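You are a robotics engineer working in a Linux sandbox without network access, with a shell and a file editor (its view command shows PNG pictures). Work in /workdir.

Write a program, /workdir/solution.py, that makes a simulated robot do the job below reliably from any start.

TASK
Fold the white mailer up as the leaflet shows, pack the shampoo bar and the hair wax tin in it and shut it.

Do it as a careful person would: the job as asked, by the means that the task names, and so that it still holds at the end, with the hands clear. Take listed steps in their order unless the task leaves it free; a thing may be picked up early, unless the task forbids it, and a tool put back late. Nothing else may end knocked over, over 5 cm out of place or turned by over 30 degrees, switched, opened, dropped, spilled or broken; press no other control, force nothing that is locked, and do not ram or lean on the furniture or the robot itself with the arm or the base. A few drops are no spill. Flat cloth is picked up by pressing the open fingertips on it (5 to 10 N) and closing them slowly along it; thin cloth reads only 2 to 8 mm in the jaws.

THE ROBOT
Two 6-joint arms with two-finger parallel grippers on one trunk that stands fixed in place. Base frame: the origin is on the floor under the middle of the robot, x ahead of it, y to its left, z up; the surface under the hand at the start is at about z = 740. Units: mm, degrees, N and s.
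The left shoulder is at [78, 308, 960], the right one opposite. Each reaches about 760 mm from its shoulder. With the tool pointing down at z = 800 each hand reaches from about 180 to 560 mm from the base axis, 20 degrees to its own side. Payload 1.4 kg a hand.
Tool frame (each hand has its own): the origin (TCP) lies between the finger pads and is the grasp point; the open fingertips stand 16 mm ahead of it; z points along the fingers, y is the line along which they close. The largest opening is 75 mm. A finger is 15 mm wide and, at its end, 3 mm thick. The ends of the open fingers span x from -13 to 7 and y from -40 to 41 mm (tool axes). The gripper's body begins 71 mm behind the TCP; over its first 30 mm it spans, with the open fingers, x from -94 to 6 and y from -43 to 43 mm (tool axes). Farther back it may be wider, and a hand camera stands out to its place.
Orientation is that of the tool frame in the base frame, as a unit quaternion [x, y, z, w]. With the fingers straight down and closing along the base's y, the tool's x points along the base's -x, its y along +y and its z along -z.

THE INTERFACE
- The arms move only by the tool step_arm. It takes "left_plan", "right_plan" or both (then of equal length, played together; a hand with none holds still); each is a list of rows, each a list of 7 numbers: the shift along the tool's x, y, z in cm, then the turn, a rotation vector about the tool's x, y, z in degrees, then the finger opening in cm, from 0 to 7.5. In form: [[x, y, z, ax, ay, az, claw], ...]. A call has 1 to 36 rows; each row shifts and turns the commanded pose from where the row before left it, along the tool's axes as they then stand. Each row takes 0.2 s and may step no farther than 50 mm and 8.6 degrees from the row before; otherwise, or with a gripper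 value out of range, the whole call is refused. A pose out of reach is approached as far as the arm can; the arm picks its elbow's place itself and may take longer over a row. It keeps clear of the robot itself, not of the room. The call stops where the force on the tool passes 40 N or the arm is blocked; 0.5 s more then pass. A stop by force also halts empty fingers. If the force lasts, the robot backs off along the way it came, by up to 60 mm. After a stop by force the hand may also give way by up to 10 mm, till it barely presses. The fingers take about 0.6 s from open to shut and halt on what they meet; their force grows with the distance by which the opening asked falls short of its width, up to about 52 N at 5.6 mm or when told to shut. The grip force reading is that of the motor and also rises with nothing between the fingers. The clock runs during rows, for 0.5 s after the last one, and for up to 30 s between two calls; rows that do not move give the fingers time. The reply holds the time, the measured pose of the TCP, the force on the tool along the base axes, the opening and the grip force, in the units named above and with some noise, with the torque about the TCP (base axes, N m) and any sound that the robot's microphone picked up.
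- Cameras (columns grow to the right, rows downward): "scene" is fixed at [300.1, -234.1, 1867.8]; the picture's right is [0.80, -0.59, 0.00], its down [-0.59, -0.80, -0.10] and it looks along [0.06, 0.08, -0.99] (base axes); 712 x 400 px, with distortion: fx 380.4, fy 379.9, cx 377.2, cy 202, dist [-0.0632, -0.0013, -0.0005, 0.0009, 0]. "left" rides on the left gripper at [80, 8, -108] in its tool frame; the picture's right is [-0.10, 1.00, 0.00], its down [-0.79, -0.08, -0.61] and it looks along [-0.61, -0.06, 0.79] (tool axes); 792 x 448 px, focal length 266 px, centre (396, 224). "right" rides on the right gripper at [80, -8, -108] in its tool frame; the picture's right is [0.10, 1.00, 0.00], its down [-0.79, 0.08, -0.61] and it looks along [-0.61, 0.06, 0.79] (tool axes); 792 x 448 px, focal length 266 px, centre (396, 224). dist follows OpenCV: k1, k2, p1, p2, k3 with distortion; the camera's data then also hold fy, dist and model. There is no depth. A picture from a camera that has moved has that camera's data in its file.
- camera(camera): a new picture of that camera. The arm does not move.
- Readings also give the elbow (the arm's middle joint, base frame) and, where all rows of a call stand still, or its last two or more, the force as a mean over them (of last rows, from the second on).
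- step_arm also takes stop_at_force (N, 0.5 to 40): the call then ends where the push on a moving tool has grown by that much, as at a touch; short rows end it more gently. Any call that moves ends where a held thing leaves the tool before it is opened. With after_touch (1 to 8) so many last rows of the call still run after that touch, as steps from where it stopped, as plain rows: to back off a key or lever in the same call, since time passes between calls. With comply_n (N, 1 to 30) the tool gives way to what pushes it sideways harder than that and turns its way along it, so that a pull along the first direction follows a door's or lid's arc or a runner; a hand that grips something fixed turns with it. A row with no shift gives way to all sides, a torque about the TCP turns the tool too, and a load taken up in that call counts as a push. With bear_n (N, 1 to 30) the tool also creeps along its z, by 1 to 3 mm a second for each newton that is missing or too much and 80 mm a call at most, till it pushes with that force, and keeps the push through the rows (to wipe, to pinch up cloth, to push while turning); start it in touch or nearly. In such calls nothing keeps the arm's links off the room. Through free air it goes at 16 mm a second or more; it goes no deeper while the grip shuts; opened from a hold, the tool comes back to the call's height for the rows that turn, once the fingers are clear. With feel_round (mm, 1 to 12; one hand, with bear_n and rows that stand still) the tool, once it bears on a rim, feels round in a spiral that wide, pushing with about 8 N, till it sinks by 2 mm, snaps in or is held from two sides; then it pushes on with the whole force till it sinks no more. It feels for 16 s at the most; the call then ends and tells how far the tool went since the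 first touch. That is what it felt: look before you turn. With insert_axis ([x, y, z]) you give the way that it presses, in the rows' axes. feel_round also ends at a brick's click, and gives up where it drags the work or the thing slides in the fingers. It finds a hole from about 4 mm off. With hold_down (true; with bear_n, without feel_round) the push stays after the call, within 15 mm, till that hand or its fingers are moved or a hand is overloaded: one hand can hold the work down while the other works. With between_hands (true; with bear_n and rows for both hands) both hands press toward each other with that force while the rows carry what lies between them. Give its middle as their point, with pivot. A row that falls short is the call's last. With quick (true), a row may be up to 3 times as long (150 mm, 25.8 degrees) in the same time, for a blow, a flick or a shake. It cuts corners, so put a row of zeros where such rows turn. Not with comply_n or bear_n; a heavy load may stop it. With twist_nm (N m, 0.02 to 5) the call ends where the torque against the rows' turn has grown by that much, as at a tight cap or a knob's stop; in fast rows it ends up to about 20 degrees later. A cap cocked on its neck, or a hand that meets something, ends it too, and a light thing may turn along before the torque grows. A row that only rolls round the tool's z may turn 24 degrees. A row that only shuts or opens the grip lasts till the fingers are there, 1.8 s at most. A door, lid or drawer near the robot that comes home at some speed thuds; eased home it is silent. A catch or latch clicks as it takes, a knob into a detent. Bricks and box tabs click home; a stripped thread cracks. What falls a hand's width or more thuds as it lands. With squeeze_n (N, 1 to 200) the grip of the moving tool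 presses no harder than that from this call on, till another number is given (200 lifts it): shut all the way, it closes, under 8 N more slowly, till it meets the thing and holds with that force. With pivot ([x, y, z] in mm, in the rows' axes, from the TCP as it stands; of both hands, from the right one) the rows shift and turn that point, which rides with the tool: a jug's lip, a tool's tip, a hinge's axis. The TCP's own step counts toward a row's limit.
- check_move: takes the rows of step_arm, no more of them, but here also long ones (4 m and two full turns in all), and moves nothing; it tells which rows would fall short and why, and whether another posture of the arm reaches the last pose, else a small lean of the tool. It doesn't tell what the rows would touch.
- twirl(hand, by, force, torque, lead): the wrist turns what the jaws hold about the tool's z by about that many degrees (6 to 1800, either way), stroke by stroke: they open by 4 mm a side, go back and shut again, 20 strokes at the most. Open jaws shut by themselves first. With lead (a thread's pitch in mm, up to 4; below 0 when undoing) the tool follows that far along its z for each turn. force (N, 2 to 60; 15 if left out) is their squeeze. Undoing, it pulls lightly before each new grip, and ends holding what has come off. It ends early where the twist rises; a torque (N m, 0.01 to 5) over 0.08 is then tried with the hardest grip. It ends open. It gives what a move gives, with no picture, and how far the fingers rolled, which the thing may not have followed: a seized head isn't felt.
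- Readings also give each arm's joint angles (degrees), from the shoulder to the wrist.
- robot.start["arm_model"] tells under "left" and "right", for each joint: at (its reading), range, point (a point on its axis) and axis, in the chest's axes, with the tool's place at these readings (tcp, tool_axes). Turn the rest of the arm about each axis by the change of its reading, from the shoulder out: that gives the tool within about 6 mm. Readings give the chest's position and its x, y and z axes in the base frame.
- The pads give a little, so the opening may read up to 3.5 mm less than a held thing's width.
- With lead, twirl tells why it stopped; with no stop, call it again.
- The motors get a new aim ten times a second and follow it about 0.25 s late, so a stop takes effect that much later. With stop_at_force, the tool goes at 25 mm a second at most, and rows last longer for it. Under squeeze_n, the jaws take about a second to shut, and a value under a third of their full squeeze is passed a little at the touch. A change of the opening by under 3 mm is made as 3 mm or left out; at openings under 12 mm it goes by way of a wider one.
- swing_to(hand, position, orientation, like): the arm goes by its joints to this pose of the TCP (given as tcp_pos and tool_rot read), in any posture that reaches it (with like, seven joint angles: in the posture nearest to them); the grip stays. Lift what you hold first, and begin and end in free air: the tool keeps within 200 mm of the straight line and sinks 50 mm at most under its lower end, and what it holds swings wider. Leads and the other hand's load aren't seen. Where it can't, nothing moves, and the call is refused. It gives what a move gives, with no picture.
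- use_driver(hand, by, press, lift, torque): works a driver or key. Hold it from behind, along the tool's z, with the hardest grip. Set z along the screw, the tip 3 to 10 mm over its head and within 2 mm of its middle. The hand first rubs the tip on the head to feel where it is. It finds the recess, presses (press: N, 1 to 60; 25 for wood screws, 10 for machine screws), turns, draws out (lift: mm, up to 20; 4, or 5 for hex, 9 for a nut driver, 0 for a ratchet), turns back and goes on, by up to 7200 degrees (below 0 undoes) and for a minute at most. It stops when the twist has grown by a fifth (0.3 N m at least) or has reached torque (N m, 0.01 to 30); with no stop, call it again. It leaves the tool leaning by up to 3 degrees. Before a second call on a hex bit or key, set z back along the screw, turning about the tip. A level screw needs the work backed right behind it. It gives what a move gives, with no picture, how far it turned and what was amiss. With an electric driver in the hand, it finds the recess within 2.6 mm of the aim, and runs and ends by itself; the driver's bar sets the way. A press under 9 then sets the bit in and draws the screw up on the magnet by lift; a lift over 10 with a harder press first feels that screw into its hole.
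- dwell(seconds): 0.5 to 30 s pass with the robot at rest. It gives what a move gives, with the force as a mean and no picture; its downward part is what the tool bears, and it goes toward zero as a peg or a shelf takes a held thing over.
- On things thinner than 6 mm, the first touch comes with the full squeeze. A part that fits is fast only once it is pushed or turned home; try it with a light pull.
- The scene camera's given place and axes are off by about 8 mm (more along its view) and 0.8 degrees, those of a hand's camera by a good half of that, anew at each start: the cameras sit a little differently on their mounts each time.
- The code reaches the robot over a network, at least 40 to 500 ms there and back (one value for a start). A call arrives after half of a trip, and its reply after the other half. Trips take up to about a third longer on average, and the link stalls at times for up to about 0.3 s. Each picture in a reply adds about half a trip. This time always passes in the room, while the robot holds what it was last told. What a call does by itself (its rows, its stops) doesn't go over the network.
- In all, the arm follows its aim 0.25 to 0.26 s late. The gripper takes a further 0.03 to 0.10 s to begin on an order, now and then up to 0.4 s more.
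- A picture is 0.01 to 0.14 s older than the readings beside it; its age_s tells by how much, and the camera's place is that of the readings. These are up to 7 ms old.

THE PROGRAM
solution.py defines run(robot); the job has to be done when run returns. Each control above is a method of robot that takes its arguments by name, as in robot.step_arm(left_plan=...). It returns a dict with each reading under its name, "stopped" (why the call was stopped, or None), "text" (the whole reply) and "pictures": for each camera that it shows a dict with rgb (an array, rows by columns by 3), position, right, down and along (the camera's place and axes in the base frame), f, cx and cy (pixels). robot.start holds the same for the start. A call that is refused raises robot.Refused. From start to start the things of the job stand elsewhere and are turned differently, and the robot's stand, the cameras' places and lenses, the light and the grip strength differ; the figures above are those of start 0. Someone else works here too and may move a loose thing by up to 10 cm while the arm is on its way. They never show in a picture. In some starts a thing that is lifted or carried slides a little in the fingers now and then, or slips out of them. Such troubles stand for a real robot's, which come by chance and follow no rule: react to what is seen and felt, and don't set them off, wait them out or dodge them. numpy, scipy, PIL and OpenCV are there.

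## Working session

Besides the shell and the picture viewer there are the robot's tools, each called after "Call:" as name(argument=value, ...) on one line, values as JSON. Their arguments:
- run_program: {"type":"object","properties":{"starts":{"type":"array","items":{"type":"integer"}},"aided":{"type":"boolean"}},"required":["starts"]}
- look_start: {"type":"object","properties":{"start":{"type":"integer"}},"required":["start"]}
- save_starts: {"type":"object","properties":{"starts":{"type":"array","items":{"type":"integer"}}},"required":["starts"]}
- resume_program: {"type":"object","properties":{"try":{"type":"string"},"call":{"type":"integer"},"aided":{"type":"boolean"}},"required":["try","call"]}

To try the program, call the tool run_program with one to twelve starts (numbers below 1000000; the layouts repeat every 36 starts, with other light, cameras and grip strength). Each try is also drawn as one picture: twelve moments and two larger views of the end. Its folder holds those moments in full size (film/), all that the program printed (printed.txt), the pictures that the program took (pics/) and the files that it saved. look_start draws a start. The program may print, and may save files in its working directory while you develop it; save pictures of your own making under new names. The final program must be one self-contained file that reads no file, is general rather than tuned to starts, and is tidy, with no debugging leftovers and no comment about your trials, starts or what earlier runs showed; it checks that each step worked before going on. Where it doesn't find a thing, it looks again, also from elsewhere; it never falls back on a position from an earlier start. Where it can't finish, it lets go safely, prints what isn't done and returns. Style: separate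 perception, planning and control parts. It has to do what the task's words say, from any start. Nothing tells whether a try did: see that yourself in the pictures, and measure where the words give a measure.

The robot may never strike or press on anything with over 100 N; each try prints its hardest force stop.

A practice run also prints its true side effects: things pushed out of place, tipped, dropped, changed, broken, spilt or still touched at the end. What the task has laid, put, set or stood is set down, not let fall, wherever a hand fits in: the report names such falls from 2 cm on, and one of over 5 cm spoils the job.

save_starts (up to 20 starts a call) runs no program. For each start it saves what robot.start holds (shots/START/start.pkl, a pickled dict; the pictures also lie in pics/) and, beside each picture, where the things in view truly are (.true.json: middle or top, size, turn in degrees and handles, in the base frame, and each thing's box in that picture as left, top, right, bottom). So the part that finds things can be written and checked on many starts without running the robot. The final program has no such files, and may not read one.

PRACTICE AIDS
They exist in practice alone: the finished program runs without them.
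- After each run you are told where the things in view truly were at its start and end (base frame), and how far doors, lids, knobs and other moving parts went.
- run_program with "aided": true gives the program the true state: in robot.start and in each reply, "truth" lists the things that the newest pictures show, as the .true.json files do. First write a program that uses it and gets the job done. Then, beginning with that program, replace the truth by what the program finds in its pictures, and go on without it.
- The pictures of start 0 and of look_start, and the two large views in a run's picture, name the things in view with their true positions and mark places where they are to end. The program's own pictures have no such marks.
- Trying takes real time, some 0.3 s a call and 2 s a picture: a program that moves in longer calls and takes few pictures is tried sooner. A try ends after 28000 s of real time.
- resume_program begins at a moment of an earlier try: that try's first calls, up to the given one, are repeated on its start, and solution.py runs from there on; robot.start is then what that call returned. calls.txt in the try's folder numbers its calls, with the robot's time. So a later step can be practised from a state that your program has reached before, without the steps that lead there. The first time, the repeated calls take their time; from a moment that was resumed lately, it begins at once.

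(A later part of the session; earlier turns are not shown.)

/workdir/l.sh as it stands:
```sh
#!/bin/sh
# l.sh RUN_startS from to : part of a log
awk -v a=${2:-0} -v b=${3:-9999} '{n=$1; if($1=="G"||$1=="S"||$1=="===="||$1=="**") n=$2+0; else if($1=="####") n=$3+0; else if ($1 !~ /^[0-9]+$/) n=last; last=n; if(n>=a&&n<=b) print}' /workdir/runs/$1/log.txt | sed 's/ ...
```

Call:
run_program(starts=[26,0,1,15,13,18,5,29], aided=true)

```text
start 26: the program ran to its end; ended at 919 s after 498 calls; force stops 0; side effects: none; picture: runs/077_start26/film.png
truly, at the start (base frame, mm): white mailer middle [343.0, -45.0, 741.0], turned -167.0 degrees; shampoo bar middle [443.0, 338.0, 750.0], turned 104.0 degrees; white mailer inside top [344.0, -49.0, 743.0], turned -167.0 degrees; hair wax tin middle [366.0, -389.0, 749.0], turned 51.0 degrees; white mailer front wall middle [325.0, 35.0, 741.0], turned to 0.0 degrees (shut 90.0, open 0.0); white mailer left front ear middle [425.0, 56.0, 741.0], turned to -0.0 degrees (shut 90.0, open 0.0); white mailer right front ear middle [225.0, 12.0, 741.0], turned to -0.0 degrees (shut 90.0, open 0.0); white mailer lid middle [378.0, -203.0, 741.0], turned to -0.0 degrees (shut 90.0, open 0.0); white mailer right lid wing middle [286.0, -224.0, 741.0], turned to 0.0 degrees (shut 90.0, open 0.0); white mailer tuck flap middle [395.0, -278.0, 741.0], turned to -0.0 degrees (shut 90.0, open 0.0); white mailer back wall middle [361.0, -125.0, 741.0], turned to -0.0 degrees (shut 90.0, open 0.0); white mailer right back ear middle [260.0, -146.0, 741.0], turned to 0.0 degrees (shut 90.0, open 0.0); white mailer left outer wall middle [454.0, -20.0, 741.0], turned to -0.0 degrees (shut 90.0, open 0.0);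 white mailer right outer wall middle [232.0, -69.0, 741.0], turned to -0.0 degrees (shut 90.0, open 0.0); white mailer left lid wing middle [470.0, -183.0, 741.0], turned to 0.0 degrees (shut 90.0, open 0.0); white mailer left wall top middle [487.0, -13.0, 741.0], turned to -0.0 degrees (shut 90.0, open 0.0)
truly, at the end (base frame, mm): white mailer left wall top middle [421.0, 74.0, 803.0], turned to 81.6 degrees (shut 90.0, open 0.0); white mailer right wall top middle [422.0, -86.0, 802.0], turned to 94.1 degrees (shut 90.0, open 0.0); white mailer left outer wall middle [421.0, 78.0, 772.0], turned to 89.6 degrees (shut 90.0, open 0.0); white mailer right outer wall middle [422.0, -89.0, 772.0], turned to 89.6 degrees (shut 90.0, open 0.0); white mailer left inner wall middle [421.0, 71.0, 774.0], turned to 97.7 degrees (shut 90.0, open 0.0); white mailer right inner wall middle [422.0, -82.0, 772.0], turned to 85.2 degrees (shut 90.0, open 0.0); white mailer right lid wing middle [424.0, -78.0, 778.0], turned to 89.9 degrees (shut 90.0, open 0.0); white mailer lid middle [422.0, -6.0, 800.0], turned to 91.5 degrees (shut 90.0, open 0.0); white mailer front wall middle [370.0, -6.0, 772.0], turned to 89.3 degrees (shut 90.0, open 0.0); white mailer back wall middle [473.0, -5.0, 772.0], turned to 91.1 degrees (shut 90.0, open 0.0)
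truly, parts that move: white mailer front wall turns from 90 (shut) to 0 (open) degrees: 0 at the start, 0 to 144.4 on the way, 89.3 at the end; white mailer left front ear turns from 90 (shut) to 0 (open) degrees: -0 at the start, -22.1 to 164 on the way, 89.5 at the end; white mailer right front ear turns from 90 (shut) to 0 (open) degrees: -0 at the start, -22.1 to 165.6 on the way, 90 at the end; white mailer lid turns from 90 (shut) to 0 (open) degrees: -0 at the start, -21.4 to 91.5 on the way, 91.5 at the end; white mailer right lid wing turns from 90 (shut) to 0 (open) degrees: 0 at the start, -0.3 to 151.8 on the way, 89.9 at the end; white mailer tuck flap turns from 90 (shut) to 0 (open) degrees: -0 at the start, -0.6 to 111.9 on the way, 88.1 at the end; white mailer back wall turns from 90 (shut) to 0 (open) degrees: -0 at the start, -0 to 143.1 on the way, 91.1 at the end; white mailer right back ear turns from 90 (shut) to 0 (open) degrees: 0 at the start, -18.7 to 172 on the way, 90 at the end

start 0: the program ran to its end; ended at 877 s after 490 calls; force stops 0; side effects: none; picture: runs/077_start0/film.png
truly, at the start (base frame, mm): white mailer middle [480.0, -58.0, 741.0], turned 180.0 degrees; shampoo bar middle [527.0, 154.0, 750.0], turned -16.0 degrees; white mailer inside top [480.0, -62.0, 743.0], turned 180.0 degrees; hair wax tin middle [380.0, -459.0, 749.0], turned 34.0 degrees; white mailer right back ear middle [377.0, -138.0, 741.0], turned to 0.0 degrees (shut 90.0, open 0.0); white mailer right lid wing middle [385.0, -220.0, 741.0], turned to 0.0 degrees (shut 90.0, open 0.0); white mailer right inner wall middle [299.0, -57.0, 741.0], turned to -0.0 degrees (shut 90.0, open 0.0); white mailer right wall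 top middle [332.0, -57.0, 741.0], turned to -0.0 degrees (shut 90.0, open 0.0); white mailer right outer wall middle [366.0, -58.0, 741.0], turned to -0.0 degrees (shut 90.0, open 0.0); white mailer lid middle [479.0, -220.0, 741.0], turned to -0.0 degrees (shut 90.0, open 0.0); white mailer back wall middle [480.0, -140.0, 741.0], turned to -0.0 degrees (shut 90.0, open 0.0); white mailer right front ear middle [378.0, 23.0, 741.0], turned to -0.0 degrees (shut 90.0, open 0.0); white mailer tuck flap middle [479.0, -297.0, 741.0], turned to -0.0 degrees (shut 90.0, open 0.0); white mailer front wall middle [480.0, 24.0, 741.0], turned to 0.0 degrees (shut 90.0, open 0.0); white mailer left lid wing middle [574.0, -221.0, 741.0], turned to 0.0 degrees (shut 90.0, open 0.0); white mailer left back ear middle [582.0, -139.0, 741.0], turned to 0.0 degrees (shut 90.0, open 0.0)
truly, at the end (base frame, mm): white mailer right wall top middle [425.0, -81.0, 802.0], turned to 93.9 degrees (shut 90.0, open 0.0); white mailer left wall top middle [420.0, 79.0, 803.0], turned to 81.2 degrees (shut 90.0, open 0.0); white mailer right outer wall middle [425.0, -85.0, 772.0], turned to 89.6 degrees (shut 90.0, open 0.0); white mailer left outer wall middle [420.0, 82.0, 772.0], turned to 89.6 degrees (shut 90.0, open 0.0); white mailer right inner wall middle [425.0, -77.0, 772.0], turned to 85.4 degrees (shut 90.0, open 0.0); white mailer right lid wing middle [426.0, -73.0, 778.0], turned to 89.0 degrees (shut 90.0, open 0.0); white mailer left inner wall middle [420.0, 75.0, 774.0], turned to 98.1 degrees (shut 90.0, open 0.0); white mailer lid middle [423.0, -1.0, 800.0], turned to 91.5 degrees (shut 90.0, open 0.0); white mailer front wall middle [370.0, -3.0, 772.0], turned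 to 89.3 degrees (shut 90.0, open 0.0)
truly, parts that move: white mailer right back ear turns from 90 (shut) to 0 (open) degrees: 0 at the start, -24.1 to 166.8 on the way, 89.6 at the end; white mailer right lid wing turns from 90 (shut) to 0 (open) degrees: 0 at the start, -0.3 to 149.6 on the way, 89 at the end; white mailer right inner wall turns from 90 (shut) to 0 (open) degrees: -0 at the start, -0 to 110.6 on the way, 85.4 at the end; white mailer right wall top turns from 90 (shut) to 0 (open) degrees: -0 at the start, -0 to 99.1 on the way, 93.9 at the end; white mailer right outer wall turns from 90 (shut) to 0 (open) degrees: -0 at the start, -0 to 90.5 on the way, 89.6 at the end; white mailer lid turns from 90 (shut) to 0 (open) degrees: -0 at the start, -20.9 to 91.5 on the way, 91.5 at the end; white mailer back wall turns from 90 (shut) to 0 (open) degrees: -0 at the start, -0 to 145.1 on the way, 91.1 at the end; white mailer right front ear turns from 90 (shut) to 0 (open) degrees: -0 at the start, -12.5 to 165.6 on the way, 89.6 at the end

start 1: the program ran to its end; ended at 874 s after 514 calls; force stops 0; side effects: none; picture: runs/077_start1/film.png
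truly, at the start (base frame, mm): white mailer middle [438.0, -46.0, 741.0], turned -85.0 degrees; shampoo bar middle [620.0, 158.0, 750.0], turned 40.0 degrees; white mailer inside top [442.0, -45.0, 743.0], turned -85.0 degrees; hair wax tin middle [585.0, -242.0, 749.0], turned 14.0 degrees; white mailer left front ear middle [349.0, 49.0, 741.0], turned to -0.0 degrees (shut 90.0, open 0.0); white mailer left inner wall middle [422.0, 134.0, 741.0], turned to -0.0 degrees (shut 90.0, open 0.0); white mailer left wall top middle [425.0, 101.0, 741.0], turned to -0.0 degrees (shut 90.0, open 0.0); white mailer left outer wall middle [428.0, 68.0, 741.0], turned to -0.0 degrees (shut 90.0, open 0.0); white mailer front wall middle [357.0, -53.0, 741.0], turned to 0.0 degrees (shut 90.0, open 0.0); white mailer left back ear middle [509.0, 64.0, 741.0], turned to 0.0 degrees (shut 90.0, open 0.0); white mailer back wall middle [520.0, -38.0, 741.0], turned to -0.0 degrees (shut 90.0, open 0.0); white mailer right front ear middle [368.0, -155.0, 741.0], turned to -0.0 degrees (shut 90.0, open 0.0); white mailer left lid wing middle [592.0, 63.0, 741.0], turned to 0.0 degrees (shut 90.0, open 0.0); white mailer right outer wall middle [449.0, -159.0, 741.0], turned to -0.0 degrees (shut 90.0, open 0.0); white mailer lid middle [600.0, -31.0, 741.0], turned to -0.0 degrees (shut 90.0, open 0.0); white mailer right inner wall middle [455.0, -226.0, 741.0], turned to -0.0 degrees (shut 90.0, open 0.0)
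truly, at the end (base frame, mm): white mailer right wall top middle [412.0, -84.0, 802.0], turned to 94.1 degrees (shut 90.0, open 0.0); white mailer left wall top middle [414.0, 76.0, 803.0], turned to 80.3 degrees (shut 90.0, open 0.0); white mailer right outer wall middle [412.0, -87.0, 772.0], turned to 89.6 degrees (shut 90.0, open 0.0); white mailer left outer wall middle [414.0, 80.0, 772.0], turned to 89.6 degrees (shut 90.0, open 0.0); white mailer right inner wall middle [412.0, -80.0, 772.0], turned to 85.2 degrees (shut 90.0, open 0.0); white mailer right lid wing middle [414.0, -76.0, 778.0], turned to 89.6 degrees (shut 90.0, open 0.0); white mailer left inner wall middle [414.0, 73.0, 774.0], turned to 98.9 degrees (shut 90.0, open 0.0); white mailer lid middle [413.0, -4.0, 800.0], turned to 91.5 degrees (shut 90.0, open 0.0); white mailer front wall middle [361.0, -3.0, 772.0], turned to 89.3 degrees (shut 90.0, open 0.0); white mailer tuck flap middle [364.0, -3.0, 771.0], turned to 88.1 degrees (shut 90.0, open 0.0); white mailer back wall middle [464.0, -4.0, 772.0], turned to 91.1 degrees (shut 90.0, open 0.0)
truly, parts that move: white mailer left front ear turns from 90 (shut) to 0 (open) degrees: -0 at the start, -13.9 to 164.2 on the way, 89.5 at the end; white mailer left inner wall turns from 90 (shut) to 0 (open) degrees: -0 at the start, -0 to 112.5 on the way, 98.9 at the end; white mailer left wall top turns from 90 (shut) to 0 (open) degrees: -0 at the start, -0 to 96.9 on the way, 80.3 at the end; white mailer left outer wall turns from 90 (shut) to 0 (open) degrees: -0 at the start, -0 to 90.5 on the way, 89.6 at the end; white mailer front wall turns from 90 (shut) to 0 (open) degrees: 0 at the start, 0 to 141.5 on the way, 89.3 at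 the end; white mailer left back ear turns from 90 (shut) to 0 (open) degrees: 0 at the start, -21.3 to 164.7 on the way, 89.5 at the end; white mailer back wall turns from 90 (shut) to 0 (open) degrees: -0 at the start, -0 to 144.1 on the way, 91.1 at the end; white mailer right front ear turns from 90 (shut) to 0 (open) degrees: -0 at the start, -13.9 to 166.9 on the way, 90 at the end

start 15: the program ran to its end; ended at 809 s after 419 calls; force stops 0; side effects: none; picture: runs/077_start15/film.png
truly, at the start (base frame, mm): white mailer middle [325.0, -92.0, 741.0], turned -145.0 degrees; shampoo bar middle [371.0, 112.0, 750.0], turned 48.0 degrees; white mailer inside top [328.0, -96.0, 743.0], turned -145.0 degrees; hair wax tin middle [407.0, -410.0, 749.0], turned -80.0 degrees; white mailer front wall middle [279.0, -25.0, 741.0], turned to 0.0 degrees (shut 90.0, open 0.0); white mailer left front ear middle [364.0, 32.0, 741.0], turned to -0.0 degrees (shut 90.0, open 0.0); white mailer right front ear middle [195.0, -84.0, 741.0], turned to -0.0 degrees (shut 90.0, open 0.0); white mailer left outer wall middle [419.0, -28.0, 741.0], turned to -0.0 degrees (shut 90.0, open 0.0); white mailer left wall top middle [447.0, -9.0, 741.0], turned to -0.0 degrees (shut 90.0, open 0.0); white mailer left inner wall middle [474.0, 10.0, 741.0], turned to -0.0 degrees (shut 90.0, open 0.0); white mailer right outer wall middle [231.0, -157.0, 741.0], turned to -0.0 degrees (shut 90.0, open 0.0); white mailer back wall middle [372.0, -160.0, 741.0], turned to -0.0 degrees (shut 90.0, open 0.0); white mailer left back ear middle [455.0, -101.0, 741.0], turned to 0.0 degrees (shut 90.0, open 0.0); white mailer right wall top middle [204.0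, -176.0, 741.0], turned to -0.0 degrees (shut 90.0, open 0.0); white mailer right inner wall middle [176.0, -195.0, 741.0], turned to -0.0 degrees (shut 90.0, open 0.0); white mailer right back ear middle [287.0, -217.0, 741.0], turned to 0.0 degrees (shut 90.0, open 0.0)
truly, at the end (base frame, mm): white mailer middle [401.0, -2.0, 741.0], turned -89.0 degrees; shampoo bar middle [490.0, 465.0, 750.0], turned 2.0 degrees; white mailer inside top [405.0, -2.0, 743.0], turned -89.0 degrees; hair wax tin middle [495.0, -456.0, 749.0], turned -80.0 degrees; white mailer right inner wall middle [404.0, -183.0, 744.0], turned to 0.1 degrees (shut 90.0, open 0.0); white mailer left inner wall middle [399.0, 147.0, 783.0], turned to 47.1 degrees (shut 90.0, open 0.0); white mailer right wall top middle [403.0, -150.0, 742.0], turned to 1.2 degrees (shut 90.0, open 0.0); white mailer left wall top middle [399.0, 144.0, 751.0], turned to 36.7 degrees (shut 90.0, open 0.0); white mailer right lid wing middle [463.0, -96.0, 852.0], turned to -0.0 degrees (shut 90.0, open 0.0); white mailer right front ear middle [347.0, -105.0, 770.0], turned to -4.5 degrees (shut 90.0, open 0.0); white mailer left lid wing middle [461.0, 93.0, 852.0], turned to 1.2 degrees (shut 90.0, open 0.0); white mailer left front ear middle [343.0, 99.0, 770.0], turned to -7.0 degrees (shut 90.0, open 0.0); white mailer right outer wall middle [403.0, -116.0, 742.0], turned to 0.7 degrees (shut 90.0, open 0.0); white mailer left outer wall middle [400.0, 112.0, 745.0], turned to 6.4 degrees (shut 90.0, open 0.0); white mailer right back ear middle [462.0, -104.0, 770.0], turned to -8.7 degrees (shut 90.0, open 0.0); white mailer left back ear middle [434.0, 80.0, 774.0], turned to 85.7 degrees (shut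 90.0, open 0.0)
truly, parts that move: white mailer front wall turns from 90 (shut) to 0 (open) degrees: 0 at the start, 0 to 142.2 on the way, 84.4 at the end; white mailer left front ear turns from 90 (shut) to 0 (open) degrees: -0 at the start, -21.8 to 164.4 on the way, -7 at the end; white mailer right front ear turns from 90 (shut) to 0 (open) degrees: -0 at the start, -16.2 to 0.2 on the way, -4.5 at the end; white mailer left outer wall turns from 90 (shut) to 0 (open) degrees: -0 at the start, -0 to 91.1 on the way, 6.4 at the end; white mailer left wall top turns from 90 (shut) to 0 (open) degrees: -0 at the start, -0 to 97.7 on the way, 36.7 at the end; white mailer left inner wall turns from 90 (shut) to 0 (open) degrees: -0 at the start, -0 to 114.1 on the way, 47.1 at the end; white mailer right outer wall turns from 90 (shut) to 0 (open) degrees: -0 at the start, -0 to 4.1 on the way, 0.7 at the end; white mailer back wall turns from 90 (shut) to 0 (open) degrees: -0 at the start, -0 to 143.9 on the way, 81.5 at the end
Trouble when trying to fold the left wall: the left wall is not locked.
Trouble when trying to fold the left wall: the left wall is not locked.
Trouble when trying to fold the left wall: the left wall is not locked.

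start 13: the program ran to its end; ended at 1055 s after 488 calls; force stops 0; side effects: none; picture: runs/077_start13/film.png
truly, at the start (base frame, mm): white mailer middle [433.0, -151.0, 741.0], turned 106.0 degrees; shampoo bar middle [445.0, 366.0, 750.0], turned -110.0 degrees; white mailer inside top [429.0, -152.0, 743.0], turned 106.0 degrees; hair wax tin middle [395.0, -441.0, 749.0], turned 124.0 degrees; white mailer lid middle [277.0, -197.0, 741.0], turned to -0.0 degrees (shut 90.0, open 0.0); white mailer left lid wing middle [304.0, -287.0, 741.0], turned to 0.0 degrees (shut 90.0, open 0.0); white mailer back wall middle [354.0, -174.0, 741.0], turned to -0.0 degrees (shut 90.0, open 0.0); white mailer left back ear middle [385.0, -272.0, 741.0], turned to 0.0 degrees (shut 90.0, open 0.0); white mailer tuck flap middle [204.0, -218.0, 741.0], turned to -0.0 degrees (shut 90.0, open 0.0); white mailer right lid wing middle [250.0, -106.0, 741.0], turned to 0.0 degrees (shut 90.0, open 0.0); white mailer left outer wall middle [465.0, -260.0, 741.0], turned to -0.0 degrees (shut 90.0, open 0.0); white mailer right back ear middle [327.0, -75.0, 741.0], turned to 0.0 degrees (shut 90.0, open 0.0); white mailer left wall top middle [475.0, -292.0, 741.0], turned to -0.0 degrees (shut 90.0, open 0.0); white mailer left inner wall middle [484.0, -324.0, 741.0], turned to -0.0 degrees (shut 90.0, open 0.0); white mailer right outer wall middle [401.0, -41.0, 741.0], turned to -0.0 degrees (shut 90.0, open 0.0); white mailer front wall middle [511.0, -128.0, 741.0], turned to 0.0 degrees (shut 90.0, open 0.0)
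truly, at the end (base frame, mm): white mailer left wall top middle [419.0, 87.0, 803.0], turned to 81.2 degrees (shut 90.0, open 0.0); white mailer right wall top middle [420.0, -73.0, 803.0], turned to 82.4 degrees (shut 90.0, open 0.0); white mailer left outer wall middle [419.0, 91.0, 772.0], turned to 89.6 degrees (shut 90.0, open 0.0); white mailer left inner wall middle [419.0, 84.0, 774.0], turned to 98.1 degrees (shut 90.0, open 0.0); white mailer right outer wall middle [420.0, -76.0, 772.0], turned to 89.6 degrees (shut 90.0, open 0.0); white mailer right inner wall middle [420.0, -69.0, 774.0], turned to 96.9 degrees (shut 90.0, open 0.0); white mailer lid middle [420.0, 7.0, 800.0], turned to 91.5 degrees (shut 90.0, open 0.0); white mailer front wall middle [367.0, 7.0, 772.0], turned to 89.3 degrees (shut 90.0, open 0.0)
truly, parts that move: white mailer lid turns from 90 (shut) to 0 (open) degrees: -0 at the start, -21.9 to 91.5 on the way, 91.5 at the end; white mailer left lid wing turns from 90 (shut) to 0 (open) degrees: 0 at the start, -1.6 to 143.6 on the way, 89 at the end; white mailer back wall turns from 90 (shut) to 0 (open) degrees: -0 at the start, -0 to 144.6 on the way, 91.1 at the end; white mailer left back ear turns from 90 (shut) to 0 (open) degrees: 0 at the start, -22.6 to 161.5 on the way, 89.4 at the end; white mailer tuck flap turns from 90 (shut) to 0 (open) degrees: -0 at the start, -1 to 109.8 on the way, 88.1 at the end; white mailer right lid wing turns from 90 (shut) to 0 (open) degrees: 0 at the start, -0.4 to 148.1 on the way, 89 at the end; white mailer left outer wall turns from 90 (shut) to 0 (open) degrees: -0 at the start, -0 to 90.4 on the way, 89.6 at the end; white mailer right back ear turns from 90 (shut) to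 0 (open) degrees: 0 at the start, -22.6 to 170.1 on the way, 90.1 at the end

start 18: the program ran to its end; ended at 61 s after 68 calls; force stops 0; side effects: none; picture: runs/077_start18/film.png
truly, at the start (base frame, mm): white mailer middle [359.0, 124.0, 741.0], turned 80.0 degrees; shampoo bar middle [252.0, 315.0, 750.0], turned -173.0 degrees; white mailer inside top [355.0, 125.0, 743.0], turned 80.0 degrees; hair wax tin middle [348.0, -280.0, 749.0], turned -12.0 degrees; white mailer left inner wall middle [328.0, -54.0, 741.0], turned to -0.0 degrees (shut 90.0, open 0.0); white mailer left wall top middle [334.0, -22.0, 741.0], turned to -0.0 degrees (shut 90.0, open 0.0); white mailer left back ear middle [262.0, 37.0, 741.0], turned to 0.0 degrees (shut 90.0, open 0.0); white mailer back wall middle [279.0, 138.0, 741.0], turned to -0.0 degrees (shut 90.0, open 0.0); white mailer left outer wall middle [339.0, 12.0, 741.0], turned to -0.0 degrees (shut 90.0, open 0.0); white mailer right back ear middle [298.0, 239.0, 741.0], turned to 0.0 degrees (shut 90.0, open 0.0); white mailer lid middle [199.0, 152.0, 741.0], turned to -0.0 degrees (shut 90.0, open 0.0); white mailer right lid wing middle [216.0, 245.0, 741.0], turned to 0.0 degrees (shut 90.0, open 0.0); white mailer right outer wall middle [379.0, 236.0, 741.0], turned to -0.0 degrees (shut 90.0, open 0.0); white mailer left lid wing middle [183.0, 60.0, 741.0], turned to 0.0 degrees (shut 90.0, open 0.0); white mailer right wall top middle [385.0, 270.0, 741.0], turned to -0.0 degrees (shut 90.0, open 0.0); white mailer left front ear middle [421.0, 9.0, 741.0], turned to -0.0 degrees (shut 90.0, open 0.0)
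truly, at the end (base frame, mm): white mailer middle [359.0, 124.0, 741.0], turned 80.0 degrees; shampoo bar middle [207.0, 363.0, 750.0], turned -170.0 degrees; white mailer inside top [355.0, 125.0, 743.0], turned 80.0 degrees; hair wax tin middle [348.0, -280.0, 749.0], turned -12.0 degrees; white mailer right inner wall middle [391.0, 302.0, 741.0], turned to -0.0 degrees (shut 90.0, open 0.0); white mailer right wall top middle [385.0, 270.0, 741.0], turned to -0.0 degrees (shut 90.0, open 0.0); white mailer right back ear middle [298.0, 239.0, 741.0], turned to 0.0 degrees (shut 90.0, open 0.0); white mailer right outer wall middle [379.0, 236.0, 741.0], turned to -0.0 degrees (shut 90.0, open 0.0); white mailer right lid wing middle [216.0, 245.0, 741.0], turned to 0.0 degrees (shut 90.0, open 0.0); white mailer right front ear middle [457.0, 211.0, 741.0], turned to -0.0 degrees (shut 90.0, open 0.0); white mailer back wall middle [279.0, 138.0, 741.0], turned to -0.0 degrees (shut 90.0, open 0.0); white mailer lid middle [199.0, 152.0, 741.0], turned to -0.0 degrees (shut 90.0, open 0.0); white mailer left inner wall middle [328.0, -54.0, 741.0], turned to -0.0 degrees (shut 90.0, open 0.0); white mailer front wall middle [440.0, 110.0, 741.0], turned to 0.0 degrees (shut 90.0, open 0.0); white mailer left wall top middle [334.0, -22.0, 741.0], turned to -0.0 degrees (shut 90.0, open 0.0); white mailer left outer wall middle [339.0, 12.0, 741.0], turned to -0.0 degrees (shut 90.0, open 0.0)
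truly, parts that move: white mailer left inner wall turns from 90 (shut) to 0 (open) degrees: -0 at the start, -0 to -0 on the way, -0 at the end; white mailer left wall top turns from 90 (shut) to 0 (open) degrees: -0 at the start, -0 to -0 on the way, -0 at the end; white mailer left back ear turns from 90 (shut) to 0 (open) degrees: 0 at the start, 0 to 0 on the way, 0 at the end; white mailer back wall turns from 90 (shut) to 0 (open) degrees: -0 at the start, -0 to -0 on the way, -0 at the end; white mailer left outer wall turns from 90 (shut) to 0 (open) degrees: -0 at the start, -0 to -0 on the way, -0 at the end; white mailer right back ear turns from 90 (shut) to 0 (open) degrees: 0 at the start, 0 to 0 on the way, 0 at the end; white mailer lid turns from 90 (shut) to 0 (open) degrees: -0 at the start, -0 to -0 on the way, -0 at the end; white mailer right lid wing turns from 90 (shut) to 0 (open) degrees: 0 at the start, 0 to 0 on the way, 0 at the end
Trouble when trying to make room: the shampoo bar is out of reach.
Trouble when trying to make room: the shampoo bar is no longer where it was.
Trouble when trying to make room: the shampoo bar is no longer where it was.

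start 5: the program ran to its end; ended at 958 s after 574 calls; force stops 0; side effects: none; picture: runs/077_start5/film.png
truly, at the start (base frame, mm): white mailer middle [383.0, -21.0, 741.0], turned -159.0 degrees; shampoo bar middle [275.0, 219.0, 750.0], turned 174.0 degrees; white mailer inside top [384.0, -25.0, 743.0], turned -159.0 degrees; hair wax tin middle [477.0, -337.0, 749.0], turned 152.0 degrees; white mailer right lid wing middle [352.0, -206.0, 741.0], turned to 0.0 degrees (shut 90.0, open 0.0); white mailer right back ear middle [315.0, -133.0, 741.0], turned to 0.0 degrees (shut 90.0, open 0.0); white mailer lid middle [440.0, -173.0, 741.0], turned to -0.0 degrees (shut 90.0, open 0.0); white mailer back wall middle [412.0, -98.0, 741.0], turned to -0.0 degrees (shut 90.0, open 0.0); white mailer tuck flap middle [467.0, -245.0, 741.0], turned to -0.0 degrees (shut 90.0, open 0.0); white mailer right outer wall middle [276.0, -62.0, 741.0], turned to -0.0 degrees (shut 90.0, open 0.0); white mailer right wall top middle [244.0, -74.0, 741.0], turned to -0.0 degrees (shut 90.0, open 0.0); white mailer right inner wall middle [213.0, -85.0, 741.0], turned to -0.0 degrees (shut 90.0, open 0.0); white mailer right front ear middle [258.0, 18.0, 741.0], turned to -0.0 degrees (shut 90.0, open 0.0); white mailer left lid wing middle [528.0, -140.0, 741.0], turned to 0.0 degrees (shut 90.0, open 0.0); white mailer front wall middle [354.0, 55.0, 741.0], turned to 0.0 degrees (shut 90.0, open 0.0); white mailer left back ear middle [507.0, -60.0, 741.0], turned to 0.0 degrees (shut 90.0, open 0.0)
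truly, at the end (base frame, mm): white mailer left wall top middle [423.0, 82.0, 803.0], turned to 80.5 degrees (shut 90.0, open 0.0); white mailer right wall top middle [424.0, -78.0, 802.0], turned to 94.1 degrees (shut 90.0, open 0.0); white mailer left outer wall middle [423.0, 85.0, 772.0], turned to 89.6 degrees (shut 90.0, open 0.0); white mailer right outer wall middle [424.0, -82.0, 772.0], turned to 89.6 degrees (shut 90.0, open 0.0); white mailer left inner wall middle [423.0, 78.0, 774.0], turned to 98.8 degrees (shut 90.0, open 0.0); white mailer right inner wall middle [424.0, -74.0, 772.0], turned to 85.2 degrees (shut 90.0, open 0.0); white mailer right lid wing middle [425.0, -70.0, 778.0], turned to 89.0 degrees (shut 90.0, open 0.0); white mailer lid middle [424.0, 2.0, 800.0], turned to 91.5 degrees (shut 90.0, open 0.0); white mailer front wall middle [372.0, 2.0, 772.0], turned to 89.3 degrees (shut 90.0, open 0.0); white mailer back wall middle [474.0, 2.0, 772.0], turned to 91.1 degrees (shut 90.0, open 0.0)
truly, parts that move: white mailer right lid wing turns from 90 (shut) to 0 (open) degrees: 0 at the start, -1 to 150.1 on the way, 89 at the end; white mailer right back ear turns from 90 (shut) to 0 (open) degrees: 0 at the start, -19.2 to 168 on the way, 90 at the end; white mailer lid turns from 90 (shut) to 0 (open) degrees: -0 at the start, -21.2 to 91.5 on the way, 91.5 at the end; white mailer back wall turns from 90 (shut) to 0 (open) degrees: -0 at the start, -0 to 143.3 on the way, 91.1 at the end; white mailer tuck flap turns from 90 (shut) to 0 (open) degrees: -0 at the start, -1.5 to 111.9 on the way, 88.1 at the end; white mailer right outer wall turns from 90 (shut) to 0 (open) degrees: -0 at the start, -0 to 90.5 on the way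, 89.6 at the end; white mailer right wall top turns from 90 (shut) to 0 (open) degrees: -0 at the start, -0 to 98.9 on the way, 94.1 at the end; white mailer right inner wall turns from 90 (shut) to 0 (open) degrees: -0 at the start, -0 to 109.9 on the way, 85.2 at the end
Trouble when trying to make room: stopped in row 10 (left hand): the held thing left the tool; the commanded pose is now the measured one.
Trouble when trying to make room: stopped in row 7 (left hand): the held thing left the tool; the commanded pose is now the measured one.

start 29: the program ran to its end; ended at 891 s after 523 calls; force stops 0; side effects: none; picture: runs/077_start29/film.png
truly, at the start (base frame, mm): white mailer middle [451.0, -109.0, 741.0], turned 39.0 degrees; shampoo bar middle [628.0, 161.0, 750.0], turned -59.0 degrees; white mailer inside top [448.0, -106.0, 743.0], turned 39.0 degrees; hair wax tin middle [495.0, -358.0, 749.0], turned -105.0 degrees; white mailer left inner wall middle [311.0, -223.0, 741.0], turned to -0.0 degrees (shut 90.0, open 0.0); white mailer left wall top middle [336.0, -202.0, 741.0], turned to -0.0 degrees (shut 90.0, open 0.0); white mailer left outer wall middle [362.0, -181.0, 741.0], turned to -0.0 degrees (shut 90.0, open 0.0); white mailer left front ear middle [422.0, -236.0, 741.0], turned to -0.0 degrees (shut 90.0, open 0.0); white mailer left back ear middle [320.0, -111.0, 741.0], turned to 0.0 degrees (shut 90.0, open 0.0); white mailer front wall middle [502.0, -172.0, 741.0], turned to 0.0 degrees (shut 90.0, open 0.0); white mailer left lid wing middle [275.0, -43.0, 741.0], turned to 0.0 degrees (shut 90.0, open 0.0); white mailer back wall middle [399.0, -45.0, 741.0], turned to -0.0 degrees (shut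 90.0, open 0.0); white mailer lid middle [348.0, 17.0, 741.0], turned to -0.0 degrees (shut 90.0, open 0.0); white mailer right front ear middle [581.0, -106.0, 741.0], turned to -0.0 degrees (shut 90.0, open 0.0); white mailer right outer wall middle [539.0, -37.0, 741.0], turned to -0.0 degrees (shut 90.0, open 0.0); white mailer right back ear middle [479.0, 18.0, 741.0], turned to 0.0 degrees (shut 90.0, open 0.0)
truly, at the end (base frame, mm): white mailer left wall top middle [413.0, 81.0, 803.0], turned to 81.5 degrees (shut 90.0, open 0.0); white mailer right wall top middle [416.0, -79.0, 802.0], turned to 94.1 degrees (shut 90.0, open 0.0); white mailer left outer wall middle [413.0, 85.0, 772.0], turned to 89.6 degrees (shut 90.0, open 0.0); white mailer right outer wall middle [416.0, -82.0, 772.0], turned to 89.6 degrees (shut 90.0, open 0.0); white mailer left inner wall middle [413.0, 78.0, 774.0], turned to 97.7 degrees (shut 90.0, open 0.0); white mailer left lid wing middle [415.0, 74.0, 778.0], turned to 89.0 degrees (shut 90.0, open 0.0); white mailer right inner wall middle [416.0, -75.0, 772.0], turned to 85.2 degrees (shut 90.0, open 0.0); white mailer lid middle [415.0, 1.0, 800.0], turned to 91.5 degrees (shut 90.0, open 0.0); white mailer front wall middle [363.0, 0.0, 772.0], turned to 89.3 degrees (shut 90.0, open 0.0); white mailer tuck flap middle [366.0, 0.0, 771.0], turned to 88.1 degrees (shut 90.0, open 0.0); white mailer back wall middle [466.0, 2.0, 772.0], turned to 91.1 degrees (shut 90.0, open 0.0)
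truly, parts that move: white mailer left inner wall turns from 90 (shut) to 0 (open) degrees: -0 at the start, -0 to 109.6 on the way, 97.7 at the end; white mailer left wall top turns from 90 (shut) to 0 (open) degrees: -0 at the start, -0 to 97.9 on the way, 81.5 at the end; white mailer left outer wall turns from 90 (shut) to 0 (open) degrees: -0 at the start, -0 to 90.5 on the way, 89.6 at the end; white mailer left front ear turns from 90 (shut) to 0 (open) degrees: -0 at the start, -20.2 to 162.3 on the way, 89.5 at the end; white mailer left back ear turns from 90 (shut) to 0 (open) degrees: 0 at the start, -21.9 to 166.4 on the way, 89.5 at the end; white mailer front wall turns from 90 (shut) to 0 (open) degrees: 0 at the start, 0 to 143.7 on the way, 89.3 at the end; white mailer left lid wing turns from 90 (shut) to 0 (open) degrees: 0 at the start, 0 to 147.5 on the way, 89 at the end; white mailer back wall turns from 90 (shut) to 0 (open) degrees: -0 at the start, -0 to 144.3 on the way, 91.1 at the end
```

View /workdir/runs/077_start26/film.png

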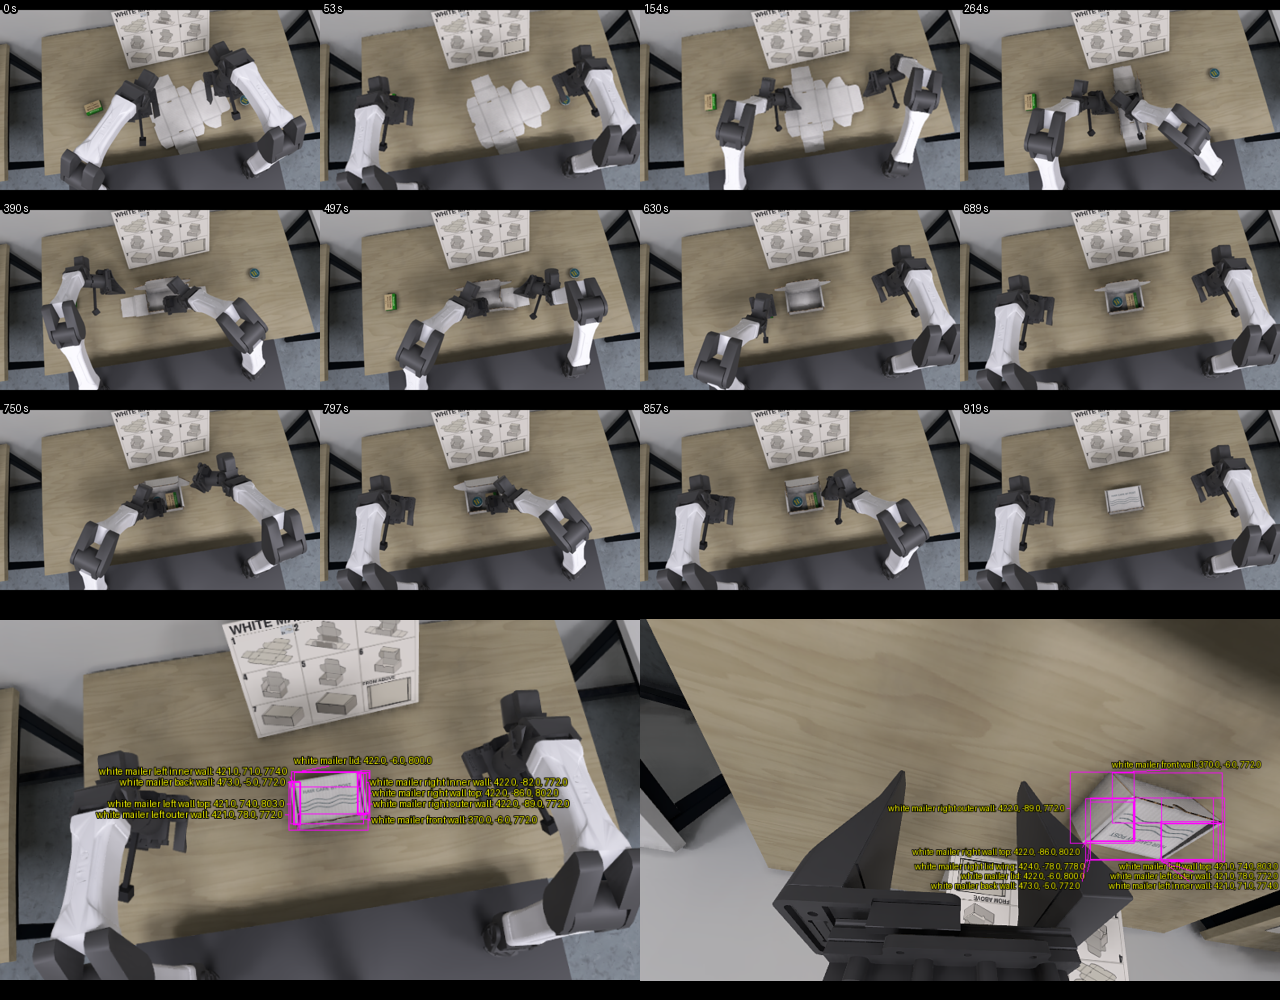

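```bash
cd /workdir; for s in 26 0 1 13 5 29; do echo "== $s"; grep -E "\*\*|####|DONE|STOP" runs/077_start$s/log.txt | cut -c1-200 | tr '\n' ';'; echo; tail -1 runs/077_start$s/log.txt | cut -c1-400; done; ./l.sh 077_start18 0 100 | cut -c1-200 | tail -50
```

```text
== 26
   ** 232 heard: click;   ** 299 heard: click;DONE 918.2 B[414 1 -90] topR=81/94 innerR=100/85;
topL=82 topR=94 outerL=90 outerR=90 innerL=98 innerR=85 wingR=90 lid=92 front=89 back=91
== 0
   ** 225 heard: click;   ** 290 heard: click;DONE 876.7 B[419 -3 -88] topR=88/94 topL=87/81 innerR=98/85 innerL=102/98 lid=84/92;
topR=94 topL=81 outerR=90 outerL=90 innerR=85 wingR=89 innerL=98 lid=92 front=89
== 1
   ** 255 heard: click;   ** 319 heard: click;DONE 874.2 B[414 -2 -90] topR=87/94 topL=85/80 innerR=99/85 innerL=95/99;
topR=94 topL=80 outerR=90 outerL=90 innerR=85 wingR=90 innerL=99 lid=92 front=89 back=91
== 13
   ** 228 heard: click;   ** 290 heard: click;DONE 1052.5 B[416 5 -90] topL=86/81 topR=89/82 innerL=95/98 lid=97/92;
topL=81 topR=82 outerL=90 innerL=98 outerR=90 innerR=97 lid=92 front=89
== 5
   !! STOP stopped in row 10 (left hand): the held thing left the tool; the commanded pose is now the measured one;#### TROUBLE 37 Trouble('stopped in row 10 (left hand): the held thing left the tool; the commanded pose is now the measured one');   !! STOP stopped in row 7 (left hand): the held thing left the tool; the commanded pose is now the measured one;#### TROUBLE 63 Trouble('stopped in row 7 (left hand): the held thing left the tool; the commanded pose is now the measured one');   ** 304 heard: click;   ** 368 heard: click;DONE 957.2 B[411 2 -89] topL=88/80 topR=87/94 innerR=98/85 lid=87/92;
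topL=80 topR=94 outerL=90 outerR=90 innerL=99 innerR=85 wingR=89 lid=92 front=89 back=91
== 29
   ** 254 heard: click;   ** 320 heard: click;DONE 890.8 B[409 -1 -89] topL=91/82 topR=87/94 innerR=98/85;
topL=82 topR=94 outerL=90 outerR=90 innerL=98 wingL=89 innerR=85 lid=92 front=89 tuck=88 back=91
9 t12 calibrate:1433 l[201 69 182] d[-4 3 2] F[0 3 -1] w75
10 t15 calibrate:1431 r[-50 50 147] d[5 2 -3] F[-3 1 0] w75
  G 11-11 calibrate:1432 r 0.98/183 0.1s B[359 127 80] err[0.2 3.2 0.1] 
12 t18 calibrate:1431 r[-30 36 100] d[-2 -1 0] F[-6 3 -1] w75
  G 13-13 calibrate:1432 r 0.87/180 0.1s B[360 127 80] err[0.9 3.3 0.3] 
14 t21 calibrate:1433 r[-465 -49 175] d[1 1 -5] F[-1 3 -1] w75
16 t22 look_out:1410 l[204 66 180] d[-1 0 0] F[-1 8 -2] w75 r[-466 -49 179] d[0 0 -1] F[0 1 0] w75
  S 19 locate:1450 bar slr [251 316 188] true [252 315 750 -173 0]
20 t24 look_out:1410 l[204 65 179] d[0 -1 -1] F[-1 2 0] w75 r[-466 -50 179] d[-1 0 -1] F[0 0 -1] w75
  S 23 locate:1450 tin slr [350 -279 0] true [348 -280 749 -12 0]
==== 23 t24 make room
24 t26 look_out:1410 l[204 65 179] d[0 -1 -1] F[-1 2 -1] w75 r[-467 -49 179] d[-1 0 -1] F[0 0 -1] w75
  S 27 locate:1450 bar slr [250 316 188] true [252 315 750 -173 0]
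28 t28 pick:1467 l[192 46 119] d[0 2 -1] F[-1 3 -1] w75
  S 29 pick:1468 bar l [255 318 186] true [252 315 750 -173 0]
30 t29 pick:1467 l[176 113 51] d[0 -1 -4] F[-1 5 2] w75 | bar[212 358 750 -171 0]
  S 31 pick:1468 bar l [215 323 10] true [210 360 750 -171 0]
#### TROUBLE 31 Trouble('the shampoo bar is out of reach')
32 t31 withdraw:1294 l[178 113 51] d[1 0 0] F[-1 0 1] w75 | bar[207 363 750 -170 0]
33 t32 withdraw:1294 l[178 113 51] d[1 0 0] F[-1 1 0] w75
34 t33 withdraw:1294 l[185 89 105] d[2 1 0] F[-1 3 -1] w75
35 t35 withdraw:1294 l[185 87 188] d[1 1 1] F[2 -4 0] w75
36 t36 withdraw:1294 l[189 79 246] d[3 0 1] F[1 -3 3] w75
37 t38 withdraw:1297 l[207 64 254] d[2 -1 -1] F[1 -3 2] w75
38 t39 withdraw:1297 l[204 65 181] d[-1 0 1] F[-1 0 1] w75
39 t40 withdraw:1294 r[-467 -49 180] d[-1 0 0] F[1 0 0] w75
40 t41 withdraw:1294 r[-467 -49 180] d[-1 0 0] F[0 0 -1] w75
41 t42 withdraw:1294 r[-467 -47 211] d[-1 3 1] F[0 0 0] w75
42 t43 withdraw:1297 r[-466 -50 183] d[0 -1 3] F[0 1 1] w75
  G 43-45 attempt:1967 slr 0.97/507 0.3s B[359 127 80] err[0.2 2.8 0.2] 
46 t45 look_out:1410 l[205 66 178] d[0 1 -2] F[-1 2 -2] w75 r[-465 -50 179] d[0 0 -1] F[-1 -1 1] w75
  S 49 locate:1450 bar slr [205 363 190] true [207 363 750 -170 0]
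50 t47 pick:1467 l[279 81 121] d[1 0 1] F[-4 4 -1] w75
  S 51 pick:1468 bar l None true [207 363 750 -170 0]
#### TROUBLE 51 Trouble('the shampoo bar is no longer where it was')
52 t48 withdraw:1294 l[280 81 122] d[0 -1 0] F[1 -2 -1] w75
53 t50 withdraw:1294 l[280 81 122] d[1 -1 0] F[-1 -1 0] w75
54 t51 withdraw:1294 l[280 81 151] d[1 0 0] F[-2 1 -2] w75
55 t52 withdraw:1297 l[205 66 179] d[-1 1 -1] F[2 -2 1] w75
56 t54 withdraw:1294 r[-466 -50 178] d[-1 0 -1] F[1 1 -2] w75
57 t54 withdraw:1294 r[-466 -50 178] d[-1 0 -1] F[1 0 0] w75
58 t56 withdraw:1294 r[-467 -49 207] d[-1 1 -2] F[0 0 -1] w75
59 t57 withdraw:1297 r[-467 -53 179] d[-2 -3 -1] F[0 -1 1] w75
  G 60-62 attempt:1967 slr 0.98/504 0.3s B[359 127 80] err[-0.1 2.8 0.3] 
63 t58 look_out:1410 l[204 66 179] d[-1 1 -1] F[0 1 0] w75 r[-467 -50 178] d[-2 1 -2] F[-1 2 0] w75
  S 66 locate:1450 bar slr [206 363 190] true [207 363 750 -170 0]
67 t61 pick:1467 l[280 78 121] d[2 -3 1] F[-3 3 0] w75
  S 68 pick:1468 bar l None true [207 363 750 -170 0]
#### TROUBLE 68 Trouble('the shampoo bar is no longer where it was')
EXIT
```

```bash
cd /workdir && ./l.sh 077_start5 23 105 | grep -v withdraw | cut -c1-170
```

```text
  S 23 locate:1450 tin slr [464 -338 0] true [477 -337 749 152 0]
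==== 23 t25 make room
24 t27 look_out:1410 l[-93 -353 181] d[-1 0 1] F[1 0 -1] w75 r[150 283 180] d[-1 1 0] F[2 0 -1] w75
  S 27 locate:1450 bar slr [259 219 175] true [275 219 750 174 0]
28 t30 pick:1467 l[-37 -211 121] d[1 3 1] F[3 -2 -1] w75
  S 29 pick:1468 bar l [262 215 174] true [275 219 750 174 0]
30 t31 pick:1467 l[-5 -249 53] d[0 1 -1] F[-3 3 -1] w75
  S 31 pick:1468 bar l [263 215 172] true [275 219 750 174 0]
32 t33 pick:1478 l[3 -254 32] d[-1 -1 0] F[-2 1 0] w75
33 t34 pick:1479 l[15 -260 7] d[0 0 2] F[-1 1 2] w75
34 t36 pick:1480 l[16 -259 7] d[1 1 2] F[-4 2 1] w51
35 t38 pick:1481 l[16 -259 7] d[1 1 2] F[-2 1 1] w51
36 t39 pick:1482 l[17 -259 24] d[2 0 1] F[0 -2 0] w51 | bar[273 218 766 173 0]
   !! STOP stopped in row 10 (left hand): the held thing left the tool; the commanded pose is now the measured one
37 t42 set_aside:1488 l[-82 -367 27] d[80 87 4] F[-5 2 -2] w31 | bar[312 314 750 177 0]
#### TROUBLE 37 Trouble('stopped in row 10 (left hand): the held thing left the tool; the commanded pose is now the measured one')
  G 46-48 attempt:1967 slr 0.99/657 0.3s B[370 -22 -159] err[-13.5 -0.7 0.0] 
49 t54 look_out:1410 l[-92 -353 180] d[1 -1 0] F[3 -2 -2] w75 r[151 282 179] d[0 -1 -1] F[-3 0 1] w75
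  S 52 locate:1450 bar slr [297 310 173] true [312 314 750 177 0]
53 t56 pick:1467 l[-104 -317 120] d[-2 2 0] F[4 -1 -1] w75
  S 54 pick:1468 bar l [297 310 177] true [312 314 750 177 0]
55 t58 pick:1467 l[-53 -335 59] d[-1 1 -1] F[2 -1 1] w75
  S 56 pick:1468 bar l [299 309 178] true [312 314 750 177 0]
57 t59 pick:1478 l[-50 -335 36] d[2 -1 1] F[0 0 1] w75
58 t60 pick:1478 l[-54 -334 35] d[-1 0 0] F[2 -1 0] w75
59 t62 pick:1479 l[-52 -333 7] d[1 1 2] F[0 0 2] w75
60 t64 pick:1480 l[-50 -333 4] d[2 1 -1] F[2 -3 0] w51 | bar[312 311 750 178 0]
61 t65 pick:1481 l[-50 -333 4] d[2 1 -1] F[1 0 0] w51
62 t66 pick:1482 l[-51 -334 24] d[2 0 1] F[0 0 -3] w51 | bar[312 311 770 178 0]
   !! STOP stopped in row 7 (left hand): the held thing left the tool; the commanded pose is now the measured one
63 t69 set_aside:1488 l[-140 -368 24] d[117 49 1] F[7 0 1] w25 | bar[355 348 750 178 0]
#### TROUBLE 63 Trouble('stopped in row 7 (left hand): the held thing left the tool; the commanded pose is now the measured one')
  G 72-74 attempt:1967 slr 0.98/654 0.3s B[370 -22 -159] err[-13.2 -1.1 -0.0] 
75 t81 look_out:1410 l[-92 -353 181] d[1 0 1] F[0 -1 -1] w75 r[153 281 178] d[2 -2 -2] F[1 -1 -1] w75
  S 78 locate:1450 bar slr [342 345 178] true [355 348 750 178 0]
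79 t83 pick:1467 l[-108 -351 124] d[1 1 4] F[0 0 0] w75
  S 80 pick:1468 bar l [340 345 178] true [355 348 750 178 0]
81 t85 pick:1467 l[-92 -360 62] d[1 -1 3] F[-3 1 -1] w75
  S 82 pick:1468 bar l [341 346 179] true [355 348 750 178 0]
83 t87 pick:1478 l[-97 -357 35] d[2 -1 1] F[0 -1 1] w75
84 t88 pick:1478 l[-99 -357 33] d[1 -1 -1] F[3 0 0] w75
85 t89 pick:1479 l[-104 -354 4] d[1 0 -1] F[0 0 2] w75
86 t91 pick:1480 l[-105 -354 4] d[0 0 -1] F[-4 0 0] w51
87 t93 pick:1481 l[-105 -354 4] d[0 0 -1] F[0 0 0] w51
88 t94 pick:1482 l[-106 -353 23] d[-1 1 0] F[-1 -1 -2] w51 | bar[356 349 769 178 0]
89 t97 set_aside:1488 l[-275 -410 24] d[0 1 1] F[10 2 0] w51 | bar[498 459 774 179 0]
90 t98 set_aside:1489 l[-272 -412 2] d[4 -1 -3] F[-3 0 -2] w51 | bar[494 459 751 179 0]
91 t100 set_aside:1490 l[-273 -411 3] d[3 -1 -2] F[2 0 0] w75
92 t102 set_aside:1491 l[-262 -416 61] d[1 0 -2] F[0 0 -2] w75
93 t104 set_aside:1492 l[-93 -355 181] d[-1 -3 1] F[-4 0 -1] w75
94 t105 look_out:1410 l[-91 -352 181] d[1 1 1] F[-1 0 0] w75 r[151 283 179] d[0 0 -1] F[-3 1 0] w75
  S 97 locate:1450 tin slr [466 -337 0] true [477 -337 749 152 0]
98 t107 pick:1467 r[66 305 124] d[-2 -1 4] F[4 -2 -1] w75
  S 99 pick:1468 tin r [466 -335 0] true [477 -337 749 152 0]
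100 t110 pick:1467 r[44 320 56] d[0 1 1] F[-6 2 -2] w75
  S 101 pick:1468 tin r [464 -337 0] true [477 -337 749 152 0]
102 t111 pick:1478 r[34 325 32] d[-2 1 0] F[2 -2 0] w75
103 t112 pick:1478 r[36 323 32] d[0 0 -1] F[-3 0 -2] w75
104 t114 pick:1479 r[26 327 4] d[2 -1 -1] F[2 -1 2] w75
105 t116 pick:1480 r[23 328 5] d[-1 0 0] F[3 -1 1] w50 | tin[478 -339 749 153 0]
```

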